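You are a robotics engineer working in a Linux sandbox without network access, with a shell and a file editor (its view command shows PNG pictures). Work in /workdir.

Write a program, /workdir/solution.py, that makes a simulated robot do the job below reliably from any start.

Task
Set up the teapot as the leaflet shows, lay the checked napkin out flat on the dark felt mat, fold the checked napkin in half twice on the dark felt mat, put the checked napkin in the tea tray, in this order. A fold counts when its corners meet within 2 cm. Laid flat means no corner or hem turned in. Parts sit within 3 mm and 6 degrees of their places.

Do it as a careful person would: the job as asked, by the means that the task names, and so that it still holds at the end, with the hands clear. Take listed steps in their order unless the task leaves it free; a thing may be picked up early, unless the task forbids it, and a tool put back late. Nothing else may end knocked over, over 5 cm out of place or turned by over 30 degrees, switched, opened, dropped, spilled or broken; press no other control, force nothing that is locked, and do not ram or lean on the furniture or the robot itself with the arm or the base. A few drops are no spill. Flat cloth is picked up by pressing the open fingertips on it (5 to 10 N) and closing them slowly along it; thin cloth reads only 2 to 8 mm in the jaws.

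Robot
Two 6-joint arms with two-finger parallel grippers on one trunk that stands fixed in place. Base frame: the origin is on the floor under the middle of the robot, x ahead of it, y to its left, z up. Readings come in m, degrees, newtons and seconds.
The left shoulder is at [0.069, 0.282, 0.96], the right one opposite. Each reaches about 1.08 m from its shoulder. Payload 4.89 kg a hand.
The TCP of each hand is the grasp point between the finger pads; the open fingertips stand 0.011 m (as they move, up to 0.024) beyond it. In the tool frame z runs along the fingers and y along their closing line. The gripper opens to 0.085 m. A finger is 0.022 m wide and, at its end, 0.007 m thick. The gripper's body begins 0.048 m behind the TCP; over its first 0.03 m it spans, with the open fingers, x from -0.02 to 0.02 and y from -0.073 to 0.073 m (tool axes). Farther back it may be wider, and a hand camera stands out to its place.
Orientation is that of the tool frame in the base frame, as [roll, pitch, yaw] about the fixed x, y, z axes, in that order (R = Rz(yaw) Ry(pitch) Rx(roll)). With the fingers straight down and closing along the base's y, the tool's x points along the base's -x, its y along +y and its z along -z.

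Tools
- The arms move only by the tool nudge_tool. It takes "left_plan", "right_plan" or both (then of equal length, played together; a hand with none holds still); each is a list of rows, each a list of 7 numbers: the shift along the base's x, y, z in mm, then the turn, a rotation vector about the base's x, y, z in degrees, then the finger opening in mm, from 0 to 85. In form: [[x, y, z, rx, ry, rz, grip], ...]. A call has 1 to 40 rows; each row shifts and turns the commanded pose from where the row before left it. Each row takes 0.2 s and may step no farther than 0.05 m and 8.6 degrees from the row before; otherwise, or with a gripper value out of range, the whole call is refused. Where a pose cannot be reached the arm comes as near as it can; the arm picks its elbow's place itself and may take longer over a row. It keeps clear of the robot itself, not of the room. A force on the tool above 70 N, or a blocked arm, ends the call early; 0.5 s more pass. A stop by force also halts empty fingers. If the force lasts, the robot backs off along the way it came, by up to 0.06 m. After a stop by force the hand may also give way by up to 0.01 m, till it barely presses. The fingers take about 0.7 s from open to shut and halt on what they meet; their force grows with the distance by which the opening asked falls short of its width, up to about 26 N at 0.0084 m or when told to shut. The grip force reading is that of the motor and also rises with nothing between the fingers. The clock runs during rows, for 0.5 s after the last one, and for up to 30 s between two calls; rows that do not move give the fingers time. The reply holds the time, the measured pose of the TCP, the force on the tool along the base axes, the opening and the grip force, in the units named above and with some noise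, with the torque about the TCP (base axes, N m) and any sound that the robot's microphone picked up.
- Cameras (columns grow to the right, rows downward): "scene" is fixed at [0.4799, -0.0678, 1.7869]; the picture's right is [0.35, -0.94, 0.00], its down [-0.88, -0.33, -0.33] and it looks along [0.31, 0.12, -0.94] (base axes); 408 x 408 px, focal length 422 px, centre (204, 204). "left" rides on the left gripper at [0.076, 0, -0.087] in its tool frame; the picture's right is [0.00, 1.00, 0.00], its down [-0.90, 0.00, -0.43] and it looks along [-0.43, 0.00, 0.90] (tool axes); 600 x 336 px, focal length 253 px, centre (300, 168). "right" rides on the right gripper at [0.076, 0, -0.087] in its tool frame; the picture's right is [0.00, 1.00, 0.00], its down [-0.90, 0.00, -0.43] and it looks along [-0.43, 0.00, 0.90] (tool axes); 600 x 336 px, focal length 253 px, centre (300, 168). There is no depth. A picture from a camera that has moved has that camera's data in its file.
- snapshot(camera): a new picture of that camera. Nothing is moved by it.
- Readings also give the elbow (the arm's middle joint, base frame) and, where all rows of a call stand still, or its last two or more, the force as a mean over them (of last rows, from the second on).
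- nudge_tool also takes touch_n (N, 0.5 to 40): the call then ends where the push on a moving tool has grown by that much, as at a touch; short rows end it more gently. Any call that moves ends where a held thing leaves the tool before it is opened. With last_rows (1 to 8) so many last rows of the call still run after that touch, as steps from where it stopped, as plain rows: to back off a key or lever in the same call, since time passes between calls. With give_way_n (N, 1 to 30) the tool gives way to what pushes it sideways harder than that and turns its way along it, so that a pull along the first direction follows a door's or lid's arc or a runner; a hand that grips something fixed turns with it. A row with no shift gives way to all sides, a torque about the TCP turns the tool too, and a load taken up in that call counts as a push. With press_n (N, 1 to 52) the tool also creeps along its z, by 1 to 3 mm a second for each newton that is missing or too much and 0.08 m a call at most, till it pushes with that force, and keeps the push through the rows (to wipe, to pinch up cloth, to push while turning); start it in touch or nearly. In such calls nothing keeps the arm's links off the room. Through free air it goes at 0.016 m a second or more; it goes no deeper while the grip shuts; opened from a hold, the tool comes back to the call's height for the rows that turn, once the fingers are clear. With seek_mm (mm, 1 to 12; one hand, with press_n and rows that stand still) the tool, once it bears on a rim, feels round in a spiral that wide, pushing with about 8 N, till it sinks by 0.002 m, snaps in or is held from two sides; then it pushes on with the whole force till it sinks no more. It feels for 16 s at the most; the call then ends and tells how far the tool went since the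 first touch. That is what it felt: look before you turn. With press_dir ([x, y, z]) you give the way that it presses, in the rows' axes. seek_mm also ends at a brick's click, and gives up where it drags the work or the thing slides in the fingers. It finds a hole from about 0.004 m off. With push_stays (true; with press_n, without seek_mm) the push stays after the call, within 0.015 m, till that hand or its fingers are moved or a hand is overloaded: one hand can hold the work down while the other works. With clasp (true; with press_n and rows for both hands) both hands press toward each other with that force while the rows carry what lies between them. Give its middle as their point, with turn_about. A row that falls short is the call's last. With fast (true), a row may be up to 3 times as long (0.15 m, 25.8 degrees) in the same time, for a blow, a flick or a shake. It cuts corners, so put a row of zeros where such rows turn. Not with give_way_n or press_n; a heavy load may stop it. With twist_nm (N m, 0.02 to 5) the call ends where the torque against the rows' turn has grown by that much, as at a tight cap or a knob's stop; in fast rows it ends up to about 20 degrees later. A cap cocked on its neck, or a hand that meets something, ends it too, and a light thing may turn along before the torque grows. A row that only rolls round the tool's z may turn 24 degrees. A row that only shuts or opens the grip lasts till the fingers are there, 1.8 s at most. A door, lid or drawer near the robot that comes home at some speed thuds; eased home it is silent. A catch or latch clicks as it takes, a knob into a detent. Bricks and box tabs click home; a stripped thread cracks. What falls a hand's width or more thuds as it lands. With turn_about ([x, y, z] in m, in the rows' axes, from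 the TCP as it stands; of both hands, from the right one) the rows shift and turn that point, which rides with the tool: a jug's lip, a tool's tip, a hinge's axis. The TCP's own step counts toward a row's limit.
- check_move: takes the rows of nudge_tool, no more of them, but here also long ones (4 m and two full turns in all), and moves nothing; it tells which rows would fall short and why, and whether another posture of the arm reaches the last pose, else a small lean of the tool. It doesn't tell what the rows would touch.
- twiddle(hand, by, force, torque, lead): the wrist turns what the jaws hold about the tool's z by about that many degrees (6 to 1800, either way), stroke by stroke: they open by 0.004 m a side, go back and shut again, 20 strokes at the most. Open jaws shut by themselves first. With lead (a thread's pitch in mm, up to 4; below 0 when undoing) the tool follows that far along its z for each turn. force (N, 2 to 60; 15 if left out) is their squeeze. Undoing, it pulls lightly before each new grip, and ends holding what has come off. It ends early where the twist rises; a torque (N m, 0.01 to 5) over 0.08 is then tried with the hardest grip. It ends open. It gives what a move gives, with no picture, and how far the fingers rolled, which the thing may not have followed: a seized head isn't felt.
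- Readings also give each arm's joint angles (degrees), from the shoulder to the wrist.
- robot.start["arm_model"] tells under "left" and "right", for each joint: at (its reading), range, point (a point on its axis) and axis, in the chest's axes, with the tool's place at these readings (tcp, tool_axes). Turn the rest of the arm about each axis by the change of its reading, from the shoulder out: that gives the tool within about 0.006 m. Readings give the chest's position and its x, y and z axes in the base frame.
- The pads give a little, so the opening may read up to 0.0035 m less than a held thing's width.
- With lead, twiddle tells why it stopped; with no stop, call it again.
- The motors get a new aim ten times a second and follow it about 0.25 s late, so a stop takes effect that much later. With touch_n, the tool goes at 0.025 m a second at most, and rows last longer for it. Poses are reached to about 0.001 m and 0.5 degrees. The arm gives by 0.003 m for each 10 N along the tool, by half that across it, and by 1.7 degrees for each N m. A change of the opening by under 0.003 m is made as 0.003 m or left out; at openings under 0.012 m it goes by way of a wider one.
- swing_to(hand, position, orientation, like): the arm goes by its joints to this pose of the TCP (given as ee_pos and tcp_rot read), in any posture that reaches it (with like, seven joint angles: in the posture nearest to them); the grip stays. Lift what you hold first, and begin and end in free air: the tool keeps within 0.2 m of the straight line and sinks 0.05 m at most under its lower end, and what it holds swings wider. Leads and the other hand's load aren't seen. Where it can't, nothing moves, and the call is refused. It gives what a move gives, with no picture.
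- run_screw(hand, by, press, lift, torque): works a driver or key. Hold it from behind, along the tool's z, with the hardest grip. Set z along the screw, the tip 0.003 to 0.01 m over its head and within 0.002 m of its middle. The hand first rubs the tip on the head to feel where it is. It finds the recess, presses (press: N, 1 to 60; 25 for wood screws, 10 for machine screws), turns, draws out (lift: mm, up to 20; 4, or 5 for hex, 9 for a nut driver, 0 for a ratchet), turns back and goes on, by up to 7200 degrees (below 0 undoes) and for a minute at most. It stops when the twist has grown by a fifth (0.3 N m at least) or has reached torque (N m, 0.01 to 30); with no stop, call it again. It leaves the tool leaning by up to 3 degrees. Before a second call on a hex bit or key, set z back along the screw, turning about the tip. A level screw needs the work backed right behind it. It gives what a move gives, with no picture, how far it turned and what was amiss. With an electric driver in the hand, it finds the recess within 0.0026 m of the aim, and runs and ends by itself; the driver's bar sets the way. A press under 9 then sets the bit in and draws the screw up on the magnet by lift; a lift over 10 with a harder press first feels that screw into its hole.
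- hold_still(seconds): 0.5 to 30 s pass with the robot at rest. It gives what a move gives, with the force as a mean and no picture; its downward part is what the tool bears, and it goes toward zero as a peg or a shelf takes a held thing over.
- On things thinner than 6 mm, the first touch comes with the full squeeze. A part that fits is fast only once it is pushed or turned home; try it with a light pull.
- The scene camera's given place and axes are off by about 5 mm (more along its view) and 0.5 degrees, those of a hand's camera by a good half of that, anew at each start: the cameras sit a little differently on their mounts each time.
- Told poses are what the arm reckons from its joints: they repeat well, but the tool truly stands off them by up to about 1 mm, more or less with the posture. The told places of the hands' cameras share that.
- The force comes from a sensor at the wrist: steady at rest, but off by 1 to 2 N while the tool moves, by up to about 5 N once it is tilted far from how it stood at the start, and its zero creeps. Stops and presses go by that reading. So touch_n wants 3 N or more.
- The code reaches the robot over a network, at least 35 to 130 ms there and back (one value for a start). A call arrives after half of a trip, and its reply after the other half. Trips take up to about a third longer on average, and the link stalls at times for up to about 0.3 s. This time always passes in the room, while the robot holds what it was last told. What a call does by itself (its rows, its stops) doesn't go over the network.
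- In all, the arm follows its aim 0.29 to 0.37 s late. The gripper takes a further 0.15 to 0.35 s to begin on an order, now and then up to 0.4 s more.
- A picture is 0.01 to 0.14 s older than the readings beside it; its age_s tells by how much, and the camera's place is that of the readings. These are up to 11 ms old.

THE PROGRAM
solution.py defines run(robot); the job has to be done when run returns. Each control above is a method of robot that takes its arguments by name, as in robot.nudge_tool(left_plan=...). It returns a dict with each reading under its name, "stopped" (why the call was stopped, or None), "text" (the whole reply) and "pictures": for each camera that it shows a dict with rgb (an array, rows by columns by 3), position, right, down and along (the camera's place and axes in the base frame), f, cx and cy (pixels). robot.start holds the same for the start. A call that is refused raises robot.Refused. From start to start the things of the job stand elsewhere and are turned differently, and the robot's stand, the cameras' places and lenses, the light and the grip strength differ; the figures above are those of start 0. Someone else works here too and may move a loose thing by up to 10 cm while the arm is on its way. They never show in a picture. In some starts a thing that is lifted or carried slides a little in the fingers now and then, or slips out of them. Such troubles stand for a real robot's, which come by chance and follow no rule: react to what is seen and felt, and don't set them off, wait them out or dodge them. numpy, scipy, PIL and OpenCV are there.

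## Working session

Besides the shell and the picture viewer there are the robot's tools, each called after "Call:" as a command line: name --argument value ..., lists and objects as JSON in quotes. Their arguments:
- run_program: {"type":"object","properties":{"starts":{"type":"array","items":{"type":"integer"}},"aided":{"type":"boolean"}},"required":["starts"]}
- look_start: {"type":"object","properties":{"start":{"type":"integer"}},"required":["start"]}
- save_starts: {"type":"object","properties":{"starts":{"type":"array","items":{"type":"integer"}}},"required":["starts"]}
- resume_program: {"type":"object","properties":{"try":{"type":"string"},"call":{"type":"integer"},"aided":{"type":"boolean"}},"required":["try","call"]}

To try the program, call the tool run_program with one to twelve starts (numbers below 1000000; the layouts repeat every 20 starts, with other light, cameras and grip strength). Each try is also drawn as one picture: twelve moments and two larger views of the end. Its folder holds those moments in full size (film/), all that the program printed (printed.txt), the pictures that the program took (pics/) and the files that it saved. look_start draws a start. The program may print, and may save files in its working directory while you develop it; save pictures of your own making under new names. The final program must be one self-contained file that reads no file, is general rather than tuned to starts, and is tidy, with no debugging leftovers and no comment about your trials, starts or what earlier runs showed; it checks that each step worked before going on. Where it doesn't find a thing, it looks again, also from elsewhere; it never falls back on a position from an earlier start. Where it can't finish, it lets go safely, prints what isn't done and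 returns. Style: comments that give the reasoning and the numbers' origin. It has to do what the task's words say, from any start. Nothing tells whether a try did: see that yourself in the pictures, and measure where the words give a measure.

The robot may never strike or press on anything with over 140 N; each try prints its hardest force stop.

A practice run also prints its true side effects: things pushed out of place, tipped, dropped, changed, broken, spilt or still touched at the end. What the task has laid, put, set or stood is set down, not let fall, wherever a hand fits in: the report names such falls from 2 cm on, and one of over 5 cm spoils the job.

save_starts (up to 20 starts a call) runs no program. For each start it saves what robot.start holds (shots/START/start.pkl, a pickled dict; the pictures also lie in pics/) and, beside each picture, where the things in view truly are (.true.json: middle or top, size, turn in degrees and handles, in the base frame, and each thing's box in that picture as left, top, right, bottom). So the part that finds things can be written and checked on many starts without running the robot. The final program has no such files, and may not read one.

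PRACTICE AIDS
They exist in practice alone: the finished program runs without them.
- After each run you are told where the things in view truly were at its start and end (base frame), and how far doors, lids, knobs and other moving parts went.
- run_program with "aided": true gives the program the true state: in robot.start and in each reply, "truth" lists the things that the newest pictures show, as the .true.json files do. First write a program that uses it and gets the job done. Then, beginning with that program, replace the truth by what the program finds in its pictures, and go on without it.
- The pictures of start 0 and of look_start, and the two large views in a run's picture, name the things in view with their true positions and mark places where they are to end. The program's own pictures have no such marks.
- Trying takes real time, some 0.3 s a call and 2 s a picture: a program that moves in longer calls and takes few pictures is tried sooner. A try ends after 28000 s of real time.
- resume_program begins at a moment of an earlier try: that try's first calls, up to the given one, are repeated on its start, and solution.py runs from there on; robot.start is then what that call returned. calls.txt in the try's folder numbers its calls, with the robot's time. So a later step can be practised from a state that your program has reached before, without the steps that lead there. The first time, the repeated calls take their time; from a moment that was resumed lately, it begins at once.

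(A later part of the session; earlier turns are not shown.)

View /workdir/v/a.png

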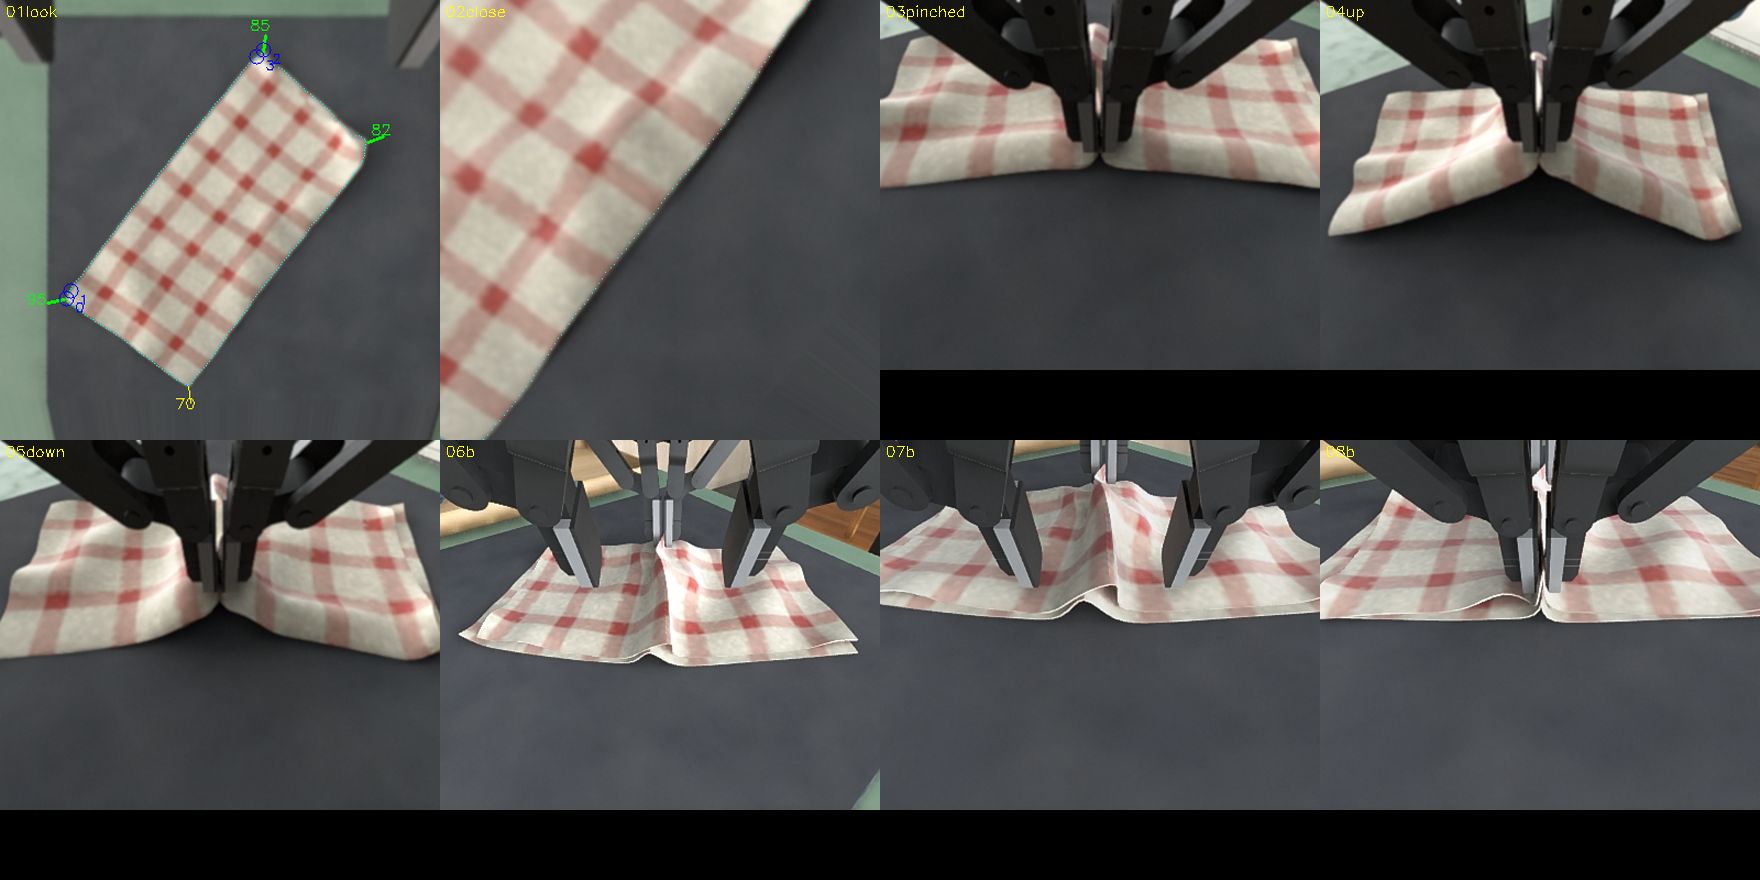

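```bash
cd /workdir/dev; ls; wc -l p*_*.py; cat p1_core.py
```

```text
base0.py
c1.py
c10.py
c11.py
c12.py
c13.py
c14.py
c15.py
c16.py
c17.py
c18.py
c19.py
c2.py
c20.py
c21.py
c22.py
c23.py
c24.py
c25.py
c26.py
c3.py
c4.py
c5.py
c6.py
c7.py
c8.py
c9.py
cal0.py
cal1.py
cv.py
cx.py
dbg.py
e1.py
e2.py
e3.py
e4.py
e5.py
e6.py
e7.py
fing.py
fing2.py
g1.py
kin.py
last.sh
lib.py
m1.py
m2.py
meas.py
meas2.py
mk.sh
mont.py
mount0.pkl
off.py
p1_core.py
p2_things.py
p3_table.py
p4_tea.py
p5_sheet.py
p6_napkin.py
par0.pkl
segs.pkl
side.py
t1.py
t2.py
t3.py
t4.py
t5.py
t6.py
t7.py
t8.py
t9.py
tl.py
  488 p1_core.py
  214 p2_things.py
  209 p3_table.py
  298 p4_tea.py
  133 p5_sheet.py
  440 p6_napkin.py
 1782 total
import itertools

import cv2
import numpy as np
from scipy import ndimage
from scipy.interpolate import CubicSpline
from scipy.spatial.transform import Rotation

MM = 0.001
UP = np.array([0.0, 0.0, 1.0])
ROW_S = 0.2                  # duration of one row of nudge_tool
OPEN = 85.0                  # widest opening, mm
TABLE = 0.74                 # a standard table's height; a first guess that the hands' cameras refine


class Stuck(Exception):
    """A step that could not be done; the message says which."""


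# ---------------------------------------------------------------- geometry

def unit(v):
    v = np.asarray(v, float)
    return v / (np.linalg.norm(v, axis=-1, keepdims=True) + 1e-12)


def wrap(degrees, period=360.0):
    return (degrees + period / 2) % period - period / 2


def ramp(value, none, full):
    return np.clip((value - none) / (full - none), 0, 1)


def heading(v):
    return np.degrees(np.arctan2(v[1], v[0]))


def toward(degrees):
    return np.array([np.cos(np.radians(degrees)), np.sin(np.radians(degrees)), 0.0])


def at(xy, z):
    return np.array([xy[0], xy[1], z], float)


def apart(a, b):
    """Distance as seen from above."""
    return float(np.hypot(a[0] - b[0], a[1] - b[1]))


def turned(degrees):
    return Rotation.from_rotvec(np.asarray(degrees, float), degrees=True).as_matrix()


def turn_of(R):
    return Rotation.from_matrix(R).as_rotvec(degrees=True)


class Pose:
    """A rigid frame: origin p and axes R (columns)."""

    def __init__(self, p, R=None):
        self.p = np.array(p, float)
        self.R = np.eye(3) if R is None else R

    def __matmul__(self, other):
        return Pose(self.out(other.p), self.R @ other.R)

    def inverse(self):
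        return Pose(-self.p @ self.R, self.R.T)

    def out(self, points):
        return np.asarray(points) @ self.R.T + self.p

    def into(self, points):
        return (np.asarray(points) - self.p) @ self.R

    def moved(self, shift):
        return Pose(self.p + shift, self.R)

    def raised(self, height):
        return self.moved(height * UP)

    @property
    def yaw(self):
        return heading(self.R[:, 0])

    @property
    def tilt(self):
        return np.degrees(np.arccos(np.clip(self.R[2, 2], -1, 1)))


def upright(p, yaw=0.0):
    return Pose(p, turned(yaw * UP))


FINGERS_DOWN = np.diag([-1.0, 1.0, -1.0])


def tool(p, yaw=0.0, lean=0.0, side=0.0):
    """Tool pose whose camera faces `yaw` and whose fingertips swing `lean` degrees that way.

    Leaning keeps the pads upright; `side` swings the fingertips to the left of `yaw`.
    """
    return Pose(p, turned(yaw * UP) @ turned([0, -lean, 0]) @ turned([side, 0, 0]) @ FINGERS_DOWN)


def yaw_and_swing(pose):
    """Splits a tool's orientation into a roll about the vertical and a swing away from it."""
    x, y, z, w = Rotation.from_matrix(pose.R @ FINGERS_DOWN).as_quat()
    yaw = wrap(2 * np.degrees(np.arctan2(z, w)))
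    return yaw, turn_of(pose.R @ FINGERS_DOWN @ turned(-yaw * UP))


def between(a, b, shares):
    """Tool poses from a to b. The roll never passes 180 degrees, where the wrist has its stop."""
    (yaw_a, swing_a), (yaw_b, swing_b) = yaw_and_swing(a), yaw_and_swing(b)
    return [Pose(a.p + s * (b.p - a.p), turned(swing_a + s * (swing_b - swing_a))
                 @ turned((yaw_a + s * (yaw_b - yaw_a)) * UP) @ FINGERS_DOWN) for s in shares]


def swept_angle(a, b):
    (yaw_a, swing_a), (yaw_b, swing_b) = yaw_and_swing(a), yaw_and_swing(b)
    return np.hypot(yaw_b - yaw_a, np.linalg.norm(swing_b - swing_a))


def tip_reach(opening):
    """How far the fingertips stand beyond the TCP: they ride on 57 mm parallel links,
    which gives the stated 11 mm when open and 24 mm when nearly shut."""
    sideways = 37.6 - (OPEN - opening) / 2
    return min(np.sqrt(57.15 ** 2 - sideways ** 2) - 32.5, 24.0) * MM


def tips_at(point, opening, yaw=0.0, lean=0.0, side=0.0):
    """Tool pose that has the middle between the fingertips at `point`."""
    pose = tool(point, yaw, lean, side)
    return pose.moved(-tip_reach(opening) * pose.R[:, 2])


# The gripper as boxes in the tool frame: (half x, inner y, outer y, from, to), in mm, with y
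# counted from the pad's face and the last two from the fingertip back. Measured in the hand
# camera's pictures: pad, its backing, inner link, outer link.
FINGER_BOXES = np.array([(11, 0, 7, 0, 38), (8, 0, 13, 8, 40), (20, -4, 16, 36, 70), (18, 0, 33, 42, 75)]) * MM
BODY_BOXES = np.array([((-20, -40, -80), (20, 40, -48)),        # knuckles, as stated
                       ((-42, -45, -200), (42, 45, -78)),       # housing and wrist
                       ((55, -24, -125), (105, 24, -72))]) * MM  # camera, with a margin


def gripper_boxes(opening):
    half, tip = opening * MM / 2, tip_reach(opening)
    boxes = []
    for x, inner, outer, start, end in FINGER_BOXES:
        boxes.append([(-x, half + inner, tip - end), (x, half + outer, tip - start)])
        boxes.append([(-x, -half - outer, tip - end), (x, -half - inner, tip - start)])
    return np.concatenate([boxes, BODY_BOXES])


def gripper_points(opening):
    """Points all over the gripper, for clearance checks."""
    grid = np.array(list(itertools.product((0, 0.5, 1), repeat=3)))
    return np.concatenate([low + grid * (high - low) for low, high in gripper_boxes(opening)])


# ---------------------------------------------------------------- pictures

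# The hand camera in the tool frame; columns: right, down, along.
CAMERA = Pose([0.07645, 0.0, -0.087], np.array([[0, 1, 0], [-0.90259, 0, -0.4305], [-0.4305, 0, 0.90259]]).T)


def told_pose(picture):
    u, _, vt = np.linalg.svd(np.array([picture["right"], picture["down"], picture["along"]], float).T)
    return Pose(picture["position"], u @ vt)


class View:
    """A picture with the pose of its camera and, for a hand's camera, of the gripper in it."""

    def __init__(self, picture, camera, gripper=None, opening=OPEN, cast=(0.0, 0.0)):
        self.rgb, self.cast = np.asarray(picture["rgb"]), cast
        self.smooth = cv2.GaussianBlur(self.rgb.astype(np.float32), (0, 0), 0.7)
        self.camera, self.gripper, self.opening = camera, gripper, opening
        self.f = picture["f"]
        self.centre = np.array([picture["cx"], picture["cy"]]) - 0.5
        self.size = np.array(self.rgb.shape[1::-1])
        self.cache = {}

    def pixel(self, points):
        q = self.camera.into(points)
        return q[..., :2] / np.maximum(q[..., 2:], 1e-3) * self.f + self.centre

    def ray(self, pixels):
        flat = (np.asarray(pixels, float) - self.centre) / self.f
        return unit(np.concatenate([flat, np.ones_like(flat[..., :1])], -1) @ self.camera.R.T)

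    def on_level(self, pixels, z):
        ray = self.ray(pixels)
        return self.camera.p + ray * (z - self.camera.p[2]) / np.minimum(ray[..., 2:], -1e-3)

    def sample(self, image, pixels):
        """Values of `image` between its pixels; `pixels` has the shape (m, n, 2)."""
        pixels = np.clip(pixels, -9, 9999).astype(np.float32)
        return np.concatenate([cv2.remap(image, part[..., 0], part[..., 1], cv2.INTER_LINEAR,
                                         borderMode=cv2.BORDER_REPLICATE)
                               for part in np.split(pixels, range(30000, len(pixels), 30000))])

    def tint(self):
        """Per pixel log(red / green) and log(blue / green), less the camera's colour cast."""
        log = np.log(self.smooth + 4)
        return log[..., 0] - log[..., 1] - self.cast[0], log[..., 2] - log[..., 1] - self.cast[1]

    def hidden(self):
        """The pixels that the hand's own fingers cover, and the picture's border."""
        if "hidden" not in self.cache:
            mask = np.pad(np.zeros(self.size[::-1] - 2, np.uint8), 1, constant_values=1)
            if self.gripper is not None:
                for box in gripper_boxes(self.opening)[:-2]:
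                    corners = self.pixel(self.gripper.out(list(itertools.product(*box.T))))
                    cv2.fillConvexPoly(mask, cv2.convexHull(corners.round().astype(np.int32)), 1)
            self.cache["hidden"] = mask > 0
        return self.cache["hidden"]

    def colour(self, name):
        """0 to 1 per pixel: how well it fits the named colour; 0.5 where the fingers are.

        Tints against the felt's grey: glaze (-0.36, 0.18), amber glass (0.3, -0.45),
        tray (0.21, -0.35), table (-0.15, -0.2), wax (0.05, -0.1).
        """
        if name not in self.cache:
            red, blue = self.tint()
            light = self.smooth.mean(2)
            if name == "blue":
                fit = ramp(blue - red, 0.12, 0.25)
            elif name == "warm":
                fit = ramp(red - blue, 0.25, 0.4)
            elif name == "green":
                fit = ramp(np.minimum(-red, -blue), 0.04, 0.1)
            elif name == "grey":
                fit = ramp(np.hypot(red, blue), 0.22, 0.13)
            elif name == "felt":  # lenient, as it is asked before the cast is known
                fit = ramp(light, 120, 95) * ramp(blue - red, 0.52, 0.4) * ramp(blue, -0.12, -0.07)
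            elif name == "white":
                fit = ramp(self.smooth.min(2), 135, 175) * ramp(np.hypot(red, blue), 0.32, 0.22)
            else:  # "line": lighter than both its sides and under 12 mm wide
                width = int(self.f * 6 * MM / (self.camera.p[2] - TABLE)) * 2 + 3
                ground = cv2.morphologyEx(light, cv2.MORPH_OPEN, np.ones((width, width)))
                fit = ramp(light / (ground + 1), 1.08, 1.3) * ramp(np.abs(red - blue), 0.25, 0.15)
            self.cache[name] = np.where(self.hidden(), 0.5, fit).astype(np.float32)
        return self.cache[name]

    def shows(self, points):
        """Which points lie in the picture and not behind the hand's own fingers."""
        pixels = self.pixel(points)
        shown = np.all((pixels > 2) & (pixels < self.size - 3), axis=-1)
        if self.gripper is not None:
            eye = self.gripper.into(self.camera.p)
            way = self.gripper.into(points) - eye + 1e-9
            for low, high in gripper_boxes(self.opening)[:-2]:
                a, b = (low - 0.7 * MM - eye) / way, (high + 0.7 * MM - eye) / way
                enters, leaves = np.minimum(a, b).max(-1), np.maximum(a, b).min(-1)
                shown &= (enters > leaves) | (enters > 1)
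        return shown

    def normals(self, points, tangents):
        pixels = self.pixel(points)
        along = unit(self.pixel(points + 0.1 * MM * tangents) - pixels)
        return pixels, np.stack([-along[..., 1], along[..., 0]], -1)

    def edges_near(self, points, tangents, reach):
        """For each model edge point the colour edge nearest across it, within `reach` pixels."""
        pixels, normals = self.normals(points, tangents)
        along = normals[:, ::-1] * [1, -1]
        steps = np.arange(-reach - 1, reach + 1.01, 0.5)
        line = pixels[:, None] + steps[:, None] * normals[:, None]
        colours = sum(self.sample(self.smooth, line + s * along[:, None]) for s in (-1.5, 0, 1.5)) / 3
        slope = np.linalg.norm(colours[:, 2:] - colours[:, :-2], axis=2)
        inner, steps = slope[:, 1:-1], steps[2:-2]
        peaks = inner * (inner >= slope[:, 2:]) * (inner >= slope[:, :-2])
        # The root keeps a strong edge nearby from drowning a weaker one in the right place.
        best = (np.sqrt(peaks) * np.exp(-0.5 * (steps / reach) ** 2)).argmax(1)
        rows = np.arange(len(best))
        a, b, c = (slope[rows, best + k] for k in range(3))
        offset = steps[best] + np.clip(0.25 * (a - c) / np.minimum(a - 2 * b + c, -1e-6), -0.5, 0.5)
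        return pixels + offset[:, None] * normals, normals, peaks[rows, best] > 5.0  # grain stays under 5

    def edge_strength(self, pixels, normals, blur):
        """0 to 1: how clearly an edge runs across `normals` at `pixels`, give or take `blur` pixels."""
        if blur not in self.cache:
            gx, gy = (cv2.Sobel(self.smooth, cv2.CV_32F, *d, scale=1 / 8) for d in ((1, 0), (0, 1)))
            tensor = np.dstack([(gx * gx).sum(2), 2 * (gx * gy).sum(2), (gy * gy).sum(2)])
            tensor /= tensor[..., :1] + tensor[..., 2:] + 10.0 ** 2  # 10 levels a pixel count half
            self.cache[blur] = cv2.GaussianBlur(tensor, (0, 0), blur)
        tensor = self.sample(self.cache[blur], pixels)
        nx, ny = normals[..., 0], normals[..., 1]
        lead = (tensor[..., 0] - tensor[..., 2]) * (nx * nx - ny * ny) + 2 * tensor[..., 1] * nx * ny
        return np.maximum(lead, 0)


def segments(ends, count):
    """Points and tangents spread over straight edges given by their ends."""
    a, b = ends[:, None, 0], ends[:, None, 1]
    points = a + (np.arange(count)[:, None] + 0.5) / count * (b - a)
    return points.reshape(-1, 3), np.repeat(unit(b - a)[:, 0], count, axis=0)


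def fit_pose(view, outline, pose, spread, reaches=(4, 2.5, 1.5, 1.5), start=None):
    """Moves a model until its edges lie on the picture's.

    outline(pose) gives the visible edge points and tangents in the model's frame. `spread`
    says how far the pose may be off (3 shifts in mm, 3 turns in degrees; 0 pins it).
    Returns the pose and the share of the edge that was found within a pixel.
    """
    spread = np.asarray(spread, float) * [MM, MM, MM, 1, 1, 1]
    free = np.flatnonzero(spread)

    def posed(x):
        change = np.zeros(6)
        change[free] = x * spread[free]
        return Pose(pose.p + change[:3], turned(change[3:]) @ pose.R)

    x, share = np.zeros(len(free)), 0.0
    if start is not None:
        x = np.r_[start.p - pose.p, turn_of(start.R @ pose.R.T)][free] / spread[free]
    for reach in reaches:
        now = posed(x)
        points, tangents = outline(now)
        if len(points) < 12:
            return now, 0.0
        edges, normals, found = view.edges_near(now.out(points), tangents @ now.R.T, reach)

        def gaps(x):
            return ((view.pixel(posed(x).out(points)) - edges) * normals).sum(1)

        gap = gaps(x)
        slope = np.stack([(gaps(x + 0.01 * e) - gap) / 0.01 for e in np.eye(len(x))], 1)
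        step = np.zeros(len(x))
        for _ in range(6):
            # Neighbouring points err alike, so each counts as if it were 1.5 pixels off.
            weight = found / (1 + ((gap + slope @ step) / (reach / 3)) ** 2) / 1.5 ** 2
            step = -np.linalg.solve(slope.T @ (slope * weight[:, None]) + np.eye(len(x)), slope.T @ (weight * gap) + x)
        x = x + step
        share = np.mean(found & (np.abs(gap + slope @ step) < 1.0))
    return posed(x), share


# Edges of the open right-hand finger in the tool frame (mm), measured with a camera that
# had been calibrated from many viewpoints. The other finger is their mirror image.
FINGER_EDGES = np.array([
    [(11.5, 48.9, -25), (11.5, 48.9, 3)], [(11.3, 44.0, -25), (11.3, 44.0, 3)],
    [(-10.8, 42.65, -25), (-10.8, 42.65, 5)], [(5, 42.2, 9.5), (-6, 42.2, 9.5)],
    [(11, 48.2, -26.7), (11, 44.6, -26.7)], [(11.2, 48.0, 7.2), (11.2, 44.0, 7.2)],
    [(17.5, 66.7, -54), (17.5, 67.9, -44.6)], [(6.4, 66.1, -32.4), (6.4, 61, -30.6)],
    [(7.9, 55.4, -22), (7.9, 55.4, -12)]]) * MM


def camera_on_tool(pictures):
    """Where a hand's camera truly sits, from the open fingers in its pictures.

    The told mount is some 3 mm off, and the parts fit with 1 mm to spare. The mean of
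    several pictures keeps the fingers sharp and washes the background out.
    """
    mean = dict(pictures[0], rgb=np.mean([p["rgb"] for p in pictures], axis=0))
    view = View(mean, Pose(np.zeros(3)))
    points, tangents = segments(np.concatenate([FINGER_EDGES, FINGER_EDGES * [1, -1, 1]]), 10)
    told = CAMERA.inverse()
    across, along = np.arange(-8, 8.1, 0.8), np.arange(-13, 13.1, 1.0)
    shifts = np.array(list(itertools.product(across, across, along))) * MM
    pixels, normals = view.normals(told.out(points) + shifts[:, None], tangents @ told.R.T)
    rough = told.moved(shifts[view.edge_strength(pixels, normals, 1.0).mean(1).argmax()])
    pose, share = fit_pose(view, lambda _: (points, tangents), rough, (3, 3, 3, 0.4, 0.4, 0.4), (2.5, 2, 1.5, 1.5))
    return pose.inverse(), share


# ---------------------------------------------------------------- the arms

class Hand:
    """One arm: its readings, what it can reach, its moves and its camera."""

    def __init__(self, rig, name):
        self.rig, self.name = rig, name
        self.side = 1 if name == "left" else -1
        self.grip = OPEN
        self.mount, self.cast = CAMERA, (0.0, 0.0)
        start = rig.reading
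        # The camera's told place and the tool's differ by a steady fraction of a millimetre.
        # Everything is measured through the camera, so its version is the one to go by.
        self.bias = (told_pose(start["pictures"][name]) @ CAMERA.inverse()).p - start[name + "_ee_pos"]
        model = start["arm_model"][name]
        point, axis = np.array(model["point"]), np.array(model["axis"])

        def span(a, b):
            return np.linalg.norm(np.cross(point[b] - point[a], axis[1]))

        self.base = point[0] + start["chest position"]
        self.upper, self.fore, self.wrist = span(1, 3), span(3, 4), abs((point[6] - point[5]) @ axis[5])
        self.inset = abs((point[5] - point[0]) @ axis[1])
        self.length = abs((model["tcp"] - point[5]) @ axis[6])

    @property
    def pose(self):
        reading = self.rig.reading
        return Pose(reading[self.name + "_ee_pos"] + self.bias,
                    Rotation.from_euler("xyz", reading[self.name + "_tcp_rot"], degrees=True).as_matrix())

    @property
    def opening(self):
        return self.rig.reading[self.name + "_grip_width"] / MM

    @property
    def force(self):
        return np.array(self.rig.reading[self.name + "_contact_force"])

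    def slack(self, pose):
        """By how much the arm could stretch further at this pose; below 0 it is out of reach."""
        fingers = pose.R[:, 2]
        wrist = pose.p - self.length * fingers - self.base
        azimuth = heading(wrist) + self.side * np.degrees(np.arcsin(self.inset / max(apart(wrist, (0, 0)), 0.2)))
        across = toward(azimuth + 90)
        stretch = np.linalg.norm(wrist - (wrist @ across) * across - self.wrist * unit(np.cross(fingers, across)))
        if abs(yaw_and_swing(pose)[0] - azimuth) > 160:  # the last joint stops at 175 degrees
            return -1.0
        return self.upper + self.fore - stretch

    def reaches(self, *poses, spare=4 * MM):
        return all(self.slack(pose) > spare for pose in poses)

    def go(self, *poses, **how):
        return self.rig.go({self: poses}, **how)

    def settle(self, pose, within=0.3 * MM):
        """A move ends up to 1 mm off; short moves after it take that out."""
        for _ in range(3):
            if np.linalg.norm(self.pose.p - pose.p) < within and swept_angle(self.pose, pose) < 0.3:
                break
            self.go(pose, speed=0.02, rest=1)

        self.rig.set_grips({self: opening})

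    def picture(self):
        return self.rig.robot.snapshot(camera=self.name)["pictures"][self.name]

    def view(self, picture=None):
        picture = picture or self.picture()
        gripper = told_pose(picture) @ CAMERA.inverse()
        return View(picture, gripper @ self.mount, gripper, self.opening, self.cast)


class Rig:
    """The robot: turns lists of tool poses into rows and keeps the newest readings."""

    def __init__(self, robot):
        self.robot, self.reading, self.cast = robot, robot.start, (0.0, 0.0)
        self.left, self.right = self.hands = Hand(self, "left"), Hand(self, "right")

    def nudge(self, plans, **options):
        """Plays rows, 40 to a call. Returns why the robot stopped early, or None."""
        for first in range(0, len(next(iter(plans.values()))), 40):
            rows = {hand.name + "_plan": np.asarray(plan, float)[first:first + 40].tolist()
                    for hand, plan in plans.items()}
            self.reading = self.robot.nudge_tool(**rows, **options)
            if self.reading["stopped"]:
                return self.reading["stopped"]
        return None

    def go(self, paths, speed=0.2, spin=35.0, rest=0, **options):
        """Takes each hand through its poses, all in step. speed: m/s, spin: degrees/s."""
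        paths = {hand: [hand.pose, *poses] for hand, poses in paths.items()}
        seconds = np.max([[max(np.linalg.norm(b.p - a.p) / speed, swept_angle(a, b) / spin)
                           for a, b in zip(poses, poses[1:])] for poses in paths.values()], axis=0)
        clock = np.r_[0, np.cumsum(seconds + 1e-6)]
        ticks = np.interp(np.linspace(0, clock[-1], int(np.ceil(clock[-1] / ROW_S)) + 1), clock, range(len(clock)))
        plans = {}
        for hand, poses in paths.items():
            legs = np.minimum(ticks.astype(int), len(poses) - 2)
            stops = [between(poses[leg], poses[leg + 1], [tick - leg])[0] for leg, tick in zip(legs, ticks)]
            plans[hand] = [[*(b.p - a.p) / MM, *turn_of(b.R @ a.R.T), hand.grip] for a, b in zip(stops, stops[1:])]
            plans[hand] += [[0] * 6 + [hand.grip]] * rest
        return self.nudge(plans, **options)

    def set_grips(self, openings):
        for hand, opening in openings.items():
            hand.grip = float(np.clip(opening, 0, OPEN))
        return self.nudge({hand: [[0] * 6 + [hand.grip]] * 2 for hand in openings})

    def scene(self):
        picture = self.robot.snapshot(camera="scene")["pictures"]["scene"]
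        return View(picture, told_pose(picture), cast=self.cast)
```

```bash
cd /workdir/dev; cat p6_napkin.py
```

```text
# ---------------------------------------------------------------- handling the napkin

class Setback(Exception):
    """The napkin got away or does not lie as it should; it is put down and looked at anew."""


def tips(hand):
    return hand.pose.out((0, 0, tip_reach(hand.opening)))


def tilted(pose, degrees, yaw):
    """A shut tool's pose swung about its fingertips, so that they point `degrees` more toward `yaw`."""
    tip = pose.out((0, 0, tip_reach(0)))
    R = turned(-degrees * toward(yaw + 90)) @ pose.R
    return Pose(tip - tip_reach(0) * R[:, 2], R)


class Napkin:
    """Flattens, folds and stows the napkin.

    A grip on cloth bears under 3 N, so nothing is pulled taut by force: the hands keep to
    distances that the cloth is known to span.
    """

    def __init__(self, table):
        self.table, self.rig = table, table.rig
        self.left, self.right = self.hands = table.rig.hands
        self.mat = table.place[MAT]

    # -- looking

    def sheet(self, view, middle, radius, hand=None):
        low = np.maximum(middle[:2] - radius, (self.table.front, -np.inf))
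        high = np.minimum(middle[:2] + radius, (self.mat.p[0] + (MAT_HALF + 70) * MM, np.inf))
        return Sheet(view, low, high, self.table.ground(middle, hand) + 2 * MM)

    def find(self):
        """Where the napkin lies, from the scene camera or else from the hands' cameras."""
        self.table.park()
        sheet = self.sheet(self.table.scene(), self.mat.p, 0.75)
        for aside in (0, 0.35, -0.3):
            if not sheet.found:
                sheet = self.look(self.mat.p + (0, aside, 0))
        if not sheet.found:
            raise Stuck("the napkin is not to be seen")
        return sheet.middle

    def look(self, middle, height=0.44, hand=None):
        """The napkin from above; the fingers leave 0.8 times the camera's height free."""
        def pose(lean):
            eye = at(middle, self.mat.p[2] + height) - height * np.tan(np.radians(16 + lean)) * toward(0)
            return tool(eye - tool((0, 0, 0), 0, lean).out(CAMERA.p), 0, lean)

        if hand is None:
            hand = max(self.hands, key=lambda hand: hand.slack(pose(0)))
            self.table.park(*(other for other in self.hands if other is not hand))
        hand.grip = OPEN
        self.table.travel(hand, next((pose(lean) for lean in (-8, 0, 10) if hand.reaches(pose(lean))), pose(20)))
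        hand.set_grip(OPEN)
        sheet = self.sheet(hand.view(), middle, 0.35, hand)
        seen("look", sheet)
        return sheet

    def survey(self):
        sheet = self.look(self.find())
        if not sheet.found:
            raise Setback("the napkin is not where it was")
        return sheet

    # -- gripping

    def holds(self, hand):
        """Empty jaws read 0, a pinched single layer about 2 mm."""
        return hand.grip == 0 and hand.opening > 0.8

    def pinch_pose(self, hand, point, yaw, span):
        """The most upright pose with the open fingertips round `point` that the hand reaches, or None."""
        azimuth = heading(point - hand.base) + 10 * hand.side
        yaw = azimuth + np.clip(wrap(yaw - azimuth), -150, 150)  # the wrist's stop
        away = 1 if abs(yaw - azimuth) < 90 else -1
        for lean in range(0, 31, 5):
            pose = tips_at(at(point, self.table.ground(point, hand) + 11 * MM * np.sin(np.radians(lean))), span, yaw, away * lean)
            if hand.reaches(pose, pose.raised(0.08)) and \
                    self.table.clearance(pose.out(gripper_points(span)), self.table.posts()) > 3 * MM:
                return pose
        return None

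    def pinch(self, poses, span, press=7.0, still=None):
        """Presses the open fingertips on the cloth and closes them along it.

        `still` gives for a hand the direction of the finger that is to stay where it is. The
        last 17 mm are closed lifted: fingers that rub on the felt never reach their full squeeze.
        """
        self.rig.set_grips({hand: span for hand in poses})
        self.rig.go({hand: [pose.raised(max(hand.pose.p[2] - pose.p[2], 0.05)), pose.raised(0.05)]
                     for hand, pose in poses.items()})
        self.rig.go({hand: [pose.raised(4 * MM)] for hand, pose in poses.items()}, speed=0.08, rest=1)
        widths = np.linspace(span, 17, int((span - 17) / 4) + 1)
        plans = {}
        for hand, pose in poses.items():
            drift = pose.R[:, 1] * np.sign(pose.R[:, 1] @ still[hand]) if still else np.zeros(3)
            plans[hand] = [[0] * 6 + [span]] * 5 + [[*drift * (widths[0] - widths[1]) / 2, 0, 0, 0, width]
                                                    for width in widths[1:]] + [[0] * 6 + [17]] * 3
            hand.grip = 0
        self.rig.nudge(plans, press_n=press, press_dir=[0, 0, -1])
        self.rig.nudge({hand: [[0, 0, 4, 0, 0, 0, 17], [0] * 6 + [17]] for hand in poses})
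        self.shut(*poses)
        return all(self.holds(hand) for hand in poses)

    def shut(self, *hands):
        for _ in range(2):  # a call ends early when one of two hands comes up empty
            if not self.rig.nudge({hand: [[0] * 7] for hand in hands}):
                break
        note("shut", [(hand.name, round(hand.opening, 1), self.rig.reading[hand.name + "_gripper_force"]) for hand in hands])

    def take_corner(self, hand, corner, slack=None):
        """Pinches a corner into a ridge along its diagonal, after a look from close by.

        `slack` points along a hem that the other hand holds: the finger on that side stays put.
        """
        for span, inset, press in ((45, 26, 7), (55, 32, 10), (45, 20, 10)):
            pose = self.pinch_pose(hand, corner.p + inset * MM * corner.inward, heading(corner.inward), span)
            if pose is None:
                break
            hand.set_grip(OPEN)
            self.table.travel(hand, pose.raised(0.08))
            sheet = self.sheet(hand.view(), corner.p, 0.12, hand)
            seen("close", sheet)
            near = [other for other in sheet.corners() if apart(other.p, corner.p) < 0.03] if sheet.found else []
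            if near:
                corner = max(near, key=lambda other: other.score - apart(other.p, corner.p) / 0.03)
            elif sheet.values(sheet.mask, (corner.p + inset * MM * corner.inward)[None])[0] < 0.5:
                break
            pose = self.pinch_pose(hand, corner.p + inset * MM * corner.inward, heading(corner.inward), span) or pose
            if self.pinch({hand: pose}, span, press, None if slack is None else {hand: slack}):
                return corner
            self.let_go(hand)
        raise Setback("a corner could not be pinched up")

    def carry(self, paths, speed=0.12, **how):
        """Moves the hands that hold the napkin, and makes sure that they still do."""
        for hand, path in paths.items():
            if not hand.reaches(*path, spare=0):
                note("REACH", hand.name, [round(hand.slack(p), 3) for p in path])
        stopped = self.rig.go(paths, speed=speed, rest=1, **how)
        if stopped or not all(self.holds(hand) for hand in paths):
            note("lost", stopped, [hand.opening for hand in self.hands])
            raise Setback("the napkin slipped")

    def let_go(self, *hands, opening=40):
        self.rig.nudge({hand: [[0] * 6 + [width] for width in (*range(14, opening, 7), opening, opening)] for hand in hands})
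        for hand in hands:
            hand.grip = opening
        self.rig.go({hand: [backed(hand.pose, 0.06)] for hand in hands}, speed=0.08)

    def put_down(self):
        """Sets down whatever the hands still hold, over the mat's left half, and lets go."""
        holding = [hand for hand in self.hands if self.holds(hand)]
        idle = [hand for hand in self.hands if hand not in holding]
        if idle:
            self.let_go(*idle)
            self.table.park(*idle)
        for hand in holding if len(holding) == 1 and tips(holding[0])[2] > self.mat.p[2] + 0.03 else ():
            low = tips_at(at(self.mat.p + (-0.08, 0.06, 0), self.table.level[hand] + 0.02), 0, yaw_and_swing(hand.pose)[0])
            hand.go(low.moved(0.04 * toward(0)).raised(max(hand.pose.p[2] - low.p[2], 0.2)), low, speed=0.12)
        if len(holding) == 2:
            self.rig.go({hand: [hand.pose.raised(min(0, self.mat.p[2] + 0.02 - tips(hand)[2]))] for hand in holding}, speed=0.08)
        if holding:
            self.let_go(*holding)

    # -- laying it flat

    def stroke(self, lines, press=4.0):
        """Presses the shut fingertips on the cloth and draws them along each hand's line, all in step.
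        The pads grip the cloth better than the felt does, so it goes along until it is taut."""
        poses = {}
        for hand, line in lines.items():
            for lean in range(0, 46, 5):
                poses[hand] = [tips_at(at(point, self.table.ground(point, hand) + 11 * MM * np.sin(np.radians(lean))),
                                       0, heading(line[1] - hand.base), lean) for point in line]
                if hand.reaches(*poses[hand], *(pose.raised(0.05) for pose in poses[hand])):
                    break
            hand.grip = 0
        self.rig.go({hand: [start.raised(0.08), start.raised(0.04)] for hand, (start, _) in poses.items()})
        self.rig.go({hand: [start.raised(3 * MM)] for hand, (start, _) in poses.items()}, speed=0.08, rest=1)
        count = int(max(apart(*line) for line in lines.values()) / (8 * MM)) + 1
        stopped = self.rig.nudge({hand: [[0] * 7] * 5 + [[*at(b - a, 0) / MM / count, 0, 0, 0, 0]] * count for hand, (a, b) in lines.items()},
                       press_n=press, press_dir=[0, 0, -1])
        note("stroke", stopped, [hand.force for hand in lines])
        snap("stroke", *(hand.name for hand in lines))
        self.rig.go({hand: [hand.pose.raised(0.05)] for hand in lines}, speed=0.1)

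    def is_flat(self, sheet):
        """A full square with four true corners, on the mat; a turned-in hem or corner leaves a gap."""
        corners = sheet.square()
        ring = (np.array([corners[k].p[:2] for k in (0, 1, 3, 2)]) / MM).astype(np.float32)
        gap = max(cv2.pointPolygonTest(ring, tuple(point), True) for point in sheet.outline[::3, :2] / MM) * MM
        shortest = np.linalg.norm(ring - np.roll(ring, 1, 0), axis=1).min() * MM
        inside = np.abs(self.mat.into(sheet.outline)[:, :2]).max() < MAT_HALF * MM
        note("flat?", sheet.share, shortest, gap, inside, [round(c.score, 2) for c in corners], sheet.cut.sum())
        return sheet.share > 0.972 and shortest > NAPKIN - 7 * MM and gap < 8 * MM and inside \
            and all(corner.true for corner in corners)

    def flatten(self):
        for _ in range(3):
            sheet = self.survey()
            if sheet.share < 0.6 or _ > 0:
                self.take_hem(sheet)
                self.lay()
                sheet = self.look(self.mat.p)
            for way in (-1, 1) * 3:
                if not sheet.found or sheet.share < 0.55:
                    break
                if self.is_flat(sheet):
                    return sheet
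                sheet = self.look(self.smooth(sheet, way))
        raise Stuck("the napkin does not lie flat")

    def smooth(self, sheet, way):
        """Draws the near (-1) or the far (1) corners out to where those of a flat napkin would be.
        What trails comes out smooth; a hem that is turned under unrolls by half of the way drawn."""
        corners = sheet.square()
        near, far = corners[:2], corners[2:]
        led = far if way > 0 else near
        across = sum(left.p - right.p for left, right in (near, far))
        along = sum(b.p - a.p for a, b in zip(near, far))
        yaw = np.clip((heading(along) + heading(across) - 90) / 2, -6, 6)
        extent = np.ptp(sheet.outline @ toward(yaw))
        lack = max(NAPKIN - min(extent, *(apart(a.p, b.p) for a, b in zip(near, far))), 0)
        hem = np.mean([corner.p for corner in led], axis=0)
        middle = hem + way * (2 * lack + 0.012 - NAPKIN / 2) * toward(yaw) - self.mat.p
        frame = upright(at(self.mat.p + np.clip(middle, (-0.034, -0.025, 0), (0.025, 0.025, 0)), sheet.z), yaw)
        lines = {}
        for hand, corner in zip(self.hands, led):
            start = corner.p + 0.024 * unit(corner.inward + unit(sheet.middle - corner.p))
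            goal = frame.out((way * (NAPKIN / 2 - 0.017), hand.side * (NAPKIN / 2 - 0.016), 0))
            lines[hand] = start, goal
        note("smooth", way, yaw, lack, frame.p, [b - a for a, b in lines.values()], [c.score for c in corners])
        self.stroke(lines)
        return frame.p

    def gets_at(self, hand, corner):
        return self.pinch_pose(hand, corner.p + 0.026 * corner.inward, heading(corner.inward), 45) is not None

    def farthest(self, hand, near, *held):
        """Looks round `near` for the corner that lies farthest from the held points."""
        sheet = self.look(near, 0.34, hand)
        if not sheet.found:
            raise Setback("the napkin is not where it was laid")
        return sheet.extreme(np.min([np.linalg.norm((sheet.outline - point)[:, :2], axis=1) for point in held], axis=0))

    def take_hem(self, sheet):
        """Gets two neighbouring corners of a crumpled napkin into the hands.

        Drawn out by one corner it makes a kite, whose tail is the opposite corner. Hung from
        both it makes a triangle, whose tip is a neighbour of each.
        """
        left, right = self.hands
        corners = [corner for corner in sheet.corners() if self.gets_at(left, corner)]
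        if not corners:
            self.fetch(sheet)
        self.table.park(right)
        # What sticks out farthest is more often a corner than a fold.
        self.take_corner(left, max(corners, key=lambda corner: corner.score + apart(corner.p, sheet.middle) / 0.3))
        self.draw_out()
        head = tips(left)
        tail = self.farthest(right, head - 0.29 * toward(90), head)
        self.carry({left: [left.pose.moved(-0.02 * toward(90))]})
        tail = self.take_corner(right, tail)
        self.hang(0, min(apart(tail.p, head) - 0.02, 0.3), [(-0.05, 0.22, 10), (0.1, 0.24, 25)],
                  [(0.08, 0.19, 25), (0.01, 0.13, 15), (-0.11, 0.04, 0), (-0.15, 0.012, 0)])
        ends = tips(left), tips(right)
        self.let_go(left)
        tip = self.farthest(left, np.mean(ends, axis=0) + 0.13 * toward(0), *ends)
        self.carry({right: [right.pose.moved(0.015 * unit(at(tip.p - ends[1], 0)))]})
        self.take_corner(left, tip, ends[1] - tip.p)

    def fetch(self, sheet):
        """Brings the napkin onto the mat from where the left hand cannot get at it."""
        inner = ndimage.distance_transform_edt(sheet.mask)
        point = sheet.points(np.argwhere(inner == inner.max()))[0]
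        for hand in self.right, self.left:
            pose = self.pinch_pose(hand, point, heading(point - hand.base), 55)
            if pose:
                self.table.park(*(other for other in self.hands if other is not hand))
                self.table.travel(hand, pose.raised(0.08))
                if self.pinch({hand: pose}, 55):
                    self.carry({hand: [hand.pose.moved((-0.05, 0, 0.25))]})
                raise Setback("the napkin lay out of reach")
        raise Stuck("no hand reaches the napkin")

    def draw_out(self):
        """Hangs the napkin from the left hand and lays it along the table's front, its head to the left."""
        hand = self.left

        def pose(y, height, tilt):
            point = (self.table.front + 0.13, hand.base[1] + y, self.table.level[hand] + height)
            return tips_at(point, 0, -90, tilt)

        start = hand.pose
        self.carry({hand: [start.raised(0.08), between(start, pose(-0.3, 0.4, 0), [0.6])[0].raised(0.15), pose(-0.52, 0.4, 20)]})
        self.carry({hand: [pose(-0.5, 0.36, 20), pose(-0.36, 0.27, 20), pose(-0.17, 0.05, 20), pose(-0.08, 0.015, 20)]})

    def hang(self, splay, spacing, *legs):
        """Lifts the napkin with both hands and takes it through the stops of `legs`: x from the
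        mat's middle, height, and how far the fingers tilt away from the robot at the least.

        splay: by how much the pinched ridges point toward the robot rather than at each other.
        """
        def pose(hand, x, height, least):
            point = at(self.mat.p + (x, hand.side * spacing / 2, 0), self.table.level[hand] + height)
            poses = [tilted(tips_at(point, 0, -hand.side * (90 + splay)), tilt, 0) for tilt in range(least, 70, 5)]
            return next((pose for pose in poses if hand.reaches(pose, pose.raised(0.03))), poses[-1])

        inward = unit(at(tips(self.right) - tips(self.left), 0)) * 0.008
        self.carry({hand: [hand.pose.moved(hand.side * inward + 0.06 * UP)] for hand in self.hands}, speed=0.08)
        for leg in legs:
            self.carry({hand: [pose(hand, *stop) for stop in leg] for hand in self.hands})
            snap("hang", "scene", "right")

    def lay(self):
        """With the fingers nearly level the pinched ridges point down, and the napkin hangs open."""
        self.hang(45, 0.22, [(-0.05, 0.2, 30), (-0.13, 0.31, 65)],
                  [(-0.15, 0.26, 65), (-0.06, 0.18, 60), (0.08, 0.04, 35), (0.12, 0.012, 25)])
        self.let_go(*self.hands, opening=22)

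    # -- folding

    def drape(self, middle, yaw):
        """Lifts the ridge that the hands hold, so that the two halves hang against each other, and
        lays them round `middle`, trailing toward `yaw`."""
        ends = [tips(hand) for hand in self.hands]
        bar = upright(np.mean(ends, axis=0), heading(ends[0] - ends[1]) - 90)
        holds = {hand: bar.inverse() @ hand.pose.raised(bar.p[2] - end[2]) for hand, end in zip(self.hands, ends)}

        def poses(place, *stops):
            return {hand: [upright(at(place.p, self.table.level[hand]), place.yaw)
                           @ Pose((x, 0, height), turned([0, -tilt, 0])) @ hold for x, height, tilt in stops]
                    for hand, hold in holds.items()}

        place = upright(middle, yaw)
        self.carry(poses(bar, (0, 0.06, 0)), speed=0.08)
        self.carry(poses(upright((bar.p + middle) / 2, (bar.yaw + yaw) / 2), (0.02, 0.16, 15)), speed=0.1)
        self.carry(poses(place, (0.13, 0.15, 40)), speed=0.1)
        self.carry(poses(place, (0.12, 0.12, 45), (0.005, 0.025, 50), (-0.05, 0.01, 50)), speed=0.1)
        # The lower fingers lie under the fold: they stay down while the jaws open, then slide out.
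        for hand in self.hands:
            hand.grip = 16
        self.rig.go({hand: [hand.pose.raised(6 * MM)] for hand in self.hands}, rest=4)
        self.rig.go({hand: [backed(hand.pose, 0.04)] for hand in self.hands}, speed=0.05)
        self.rig.go({hand: [hand.pose.raised(0.07)] for hand in self.hands})

    def folded(self, middle, length, width, height):
        """Looks at the folded napkin. Layers that are off by d widen its outline by d / 2 or more."""
        sheet = self.look(middle, height)
        if not sheet.found or sheet.cut.any():
            sheet = self.survey()
        frame, half = sheet.box()
        note("folded?", half * 2, sheet.share, frame.yaw, frame.p)
        if not np.all(np.abs(2 * half - (width, length) - 2 * MM) < 10 * MM) or sheet.share < 0.95 * length * width / NAPKIN ** 2:
            raise Setback("the corners do not meet")
        return sheet

    def fold_once(self, sheet):
        """Pinches the middles of the side hems. The fold is laid aslant, so that the hands can
        stand side by side along the next one."""
        corners = np.array([corner.p for corner in sheet.square()])
        ends = (corners[:2] + corners[2:]) / 2
        poses = {hand: self.pinch_pose(hand, end + 0.018 * unit(other - end), heading(other - end), 45)
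                 for hand, end, other in zip(self.hands, ends, ends[::-1])}
        for hand, pose in poses.items():
            self.table.travel(hand, pose.raised(0.1))
        if not self.pinch(poses, 45):
            raise Setback("a hem could not be pinched up")
        middle = self.mat.p + (-0.015, 0.02, 0)
        self.drape(middle, SLANT)
        return self.folded(middle, NAPKIN, NAPKIN / 2, 0.36)

    def fold_twice(self, sheet):
        """Fingertips on top move only the top layer, but astride the fold they move both. So the
        right hand raises a ridge there, and the left one clamps its far end without pressing."""
        frame, half = sheet.box()
        across = frame.R[:, 0] * np.sign(frame.R[:, 0] @ toward(SLANT))
        pose = self.pinch_pose(self.right, frame.p - (half[0] - 4 * MM) * across, heading(across), 52)
        self.table.park(self.left)
        self.table.travel(self.right, pose.raised(0.08))
        if not self.pinch({self.right: pose}, 52, press=5):
            raise Setback("the fold could not be pinched up")
        low = self.right.pose
        self.carry({self.right: [low.raised(0.04), low.raised(0.015)]}, speed=0.06)
        pose = tips_at(at(tips(self.right) + 0.102 * across, self.table.level[self.left] + 0.01), 0, heading(-across), 20)
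        self.left.set_grip(55)
        self.table.travel(self.left, backed(pose, 0.06).moved(0.1 * toward(90)))
        self.left.go(backed(pose, 0.06))
        self.left.go(pose, speed=0.08, rest=1)
        seen("clamp", self.sheet(self.left.view(), frame.p, 0.2, self.left))
        self.rig.nudge({self.left: [[0] * 6 + [width] for width in range(49, 12, -6)]})
        self.left.grip = 0
        self.shut(self.left)
        middle = self.mat.p + (0.0, -0.04, 0)
        self.drape(middle, 0)
        return self.folded(middle, NAPKIN / 2, NAPKIN / 2, 0.26)

    # -- into the tray

    def stow(self, sheet):
        """Draws the napkin over the rim by the corner where all four layers are joined. Its loose
        corners trail all the way, so none gets turned under."""
        hand, tray = self.right, self.table.place[TRAY].p
        frame, half = sheet.box()
        corner = min((frame.out((x * half[0], y * half[1], 0)) for x in (1, -1) for y in (1, -1)), key=lambda p: p[0] + p[1])
        inward = unit(frame.p - corner)
        pose = self.pinch_pose(hand, corner + 0.022 * inward, heading(inward), 66)
        self.table.park(self.left)
        self.table.travel(hand, pose.raised(0.08))
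        if not self.pinch({hand: pose}, 66, press=4):
            raise Setback("the folded napkin could not be pinched up")

        def stop(x, y, height, yaw):
            return tips_at(at(tray + (x, y, 0), self.table.ground(tray, hand) + height), 0, yaw, 20)

        self.carry({hand: [hand.pose.moved(0.04 * UP - 0.02 * inward), stop(-0.07, 0.115, 0.05, 65), stop(-0.06, -0.05, 0.05, 85)]}, speed=0.06)
        seen("stow", self.sheet(hand.view(), tray, 0.2, hand))
        self.carry({hand: [stop(-0.08, -0.07, 0.035, 70), stop(-0.135, -0.07, 0.012, 45), stop(-0.14, -0.07, 0.007, 45)]}, speed=0.06)
        self.let_go(hand, opening=50)
        self.folded(tray + (-0.08, -0.01, 0), NAPKIN / 2, NAPKIN / 2, 0.28)

    def finish(self):
        for _ in range(8):
            try:
                return self.stow(self.fold_twice(self.fold_once(self.flatten())))
            except Setback as setback:
                print("starting on the napkin again:", setback)
                self.put_down()
        raise Stuck("the napkin is not folded and in the tray")


SLANT = 52.0
```

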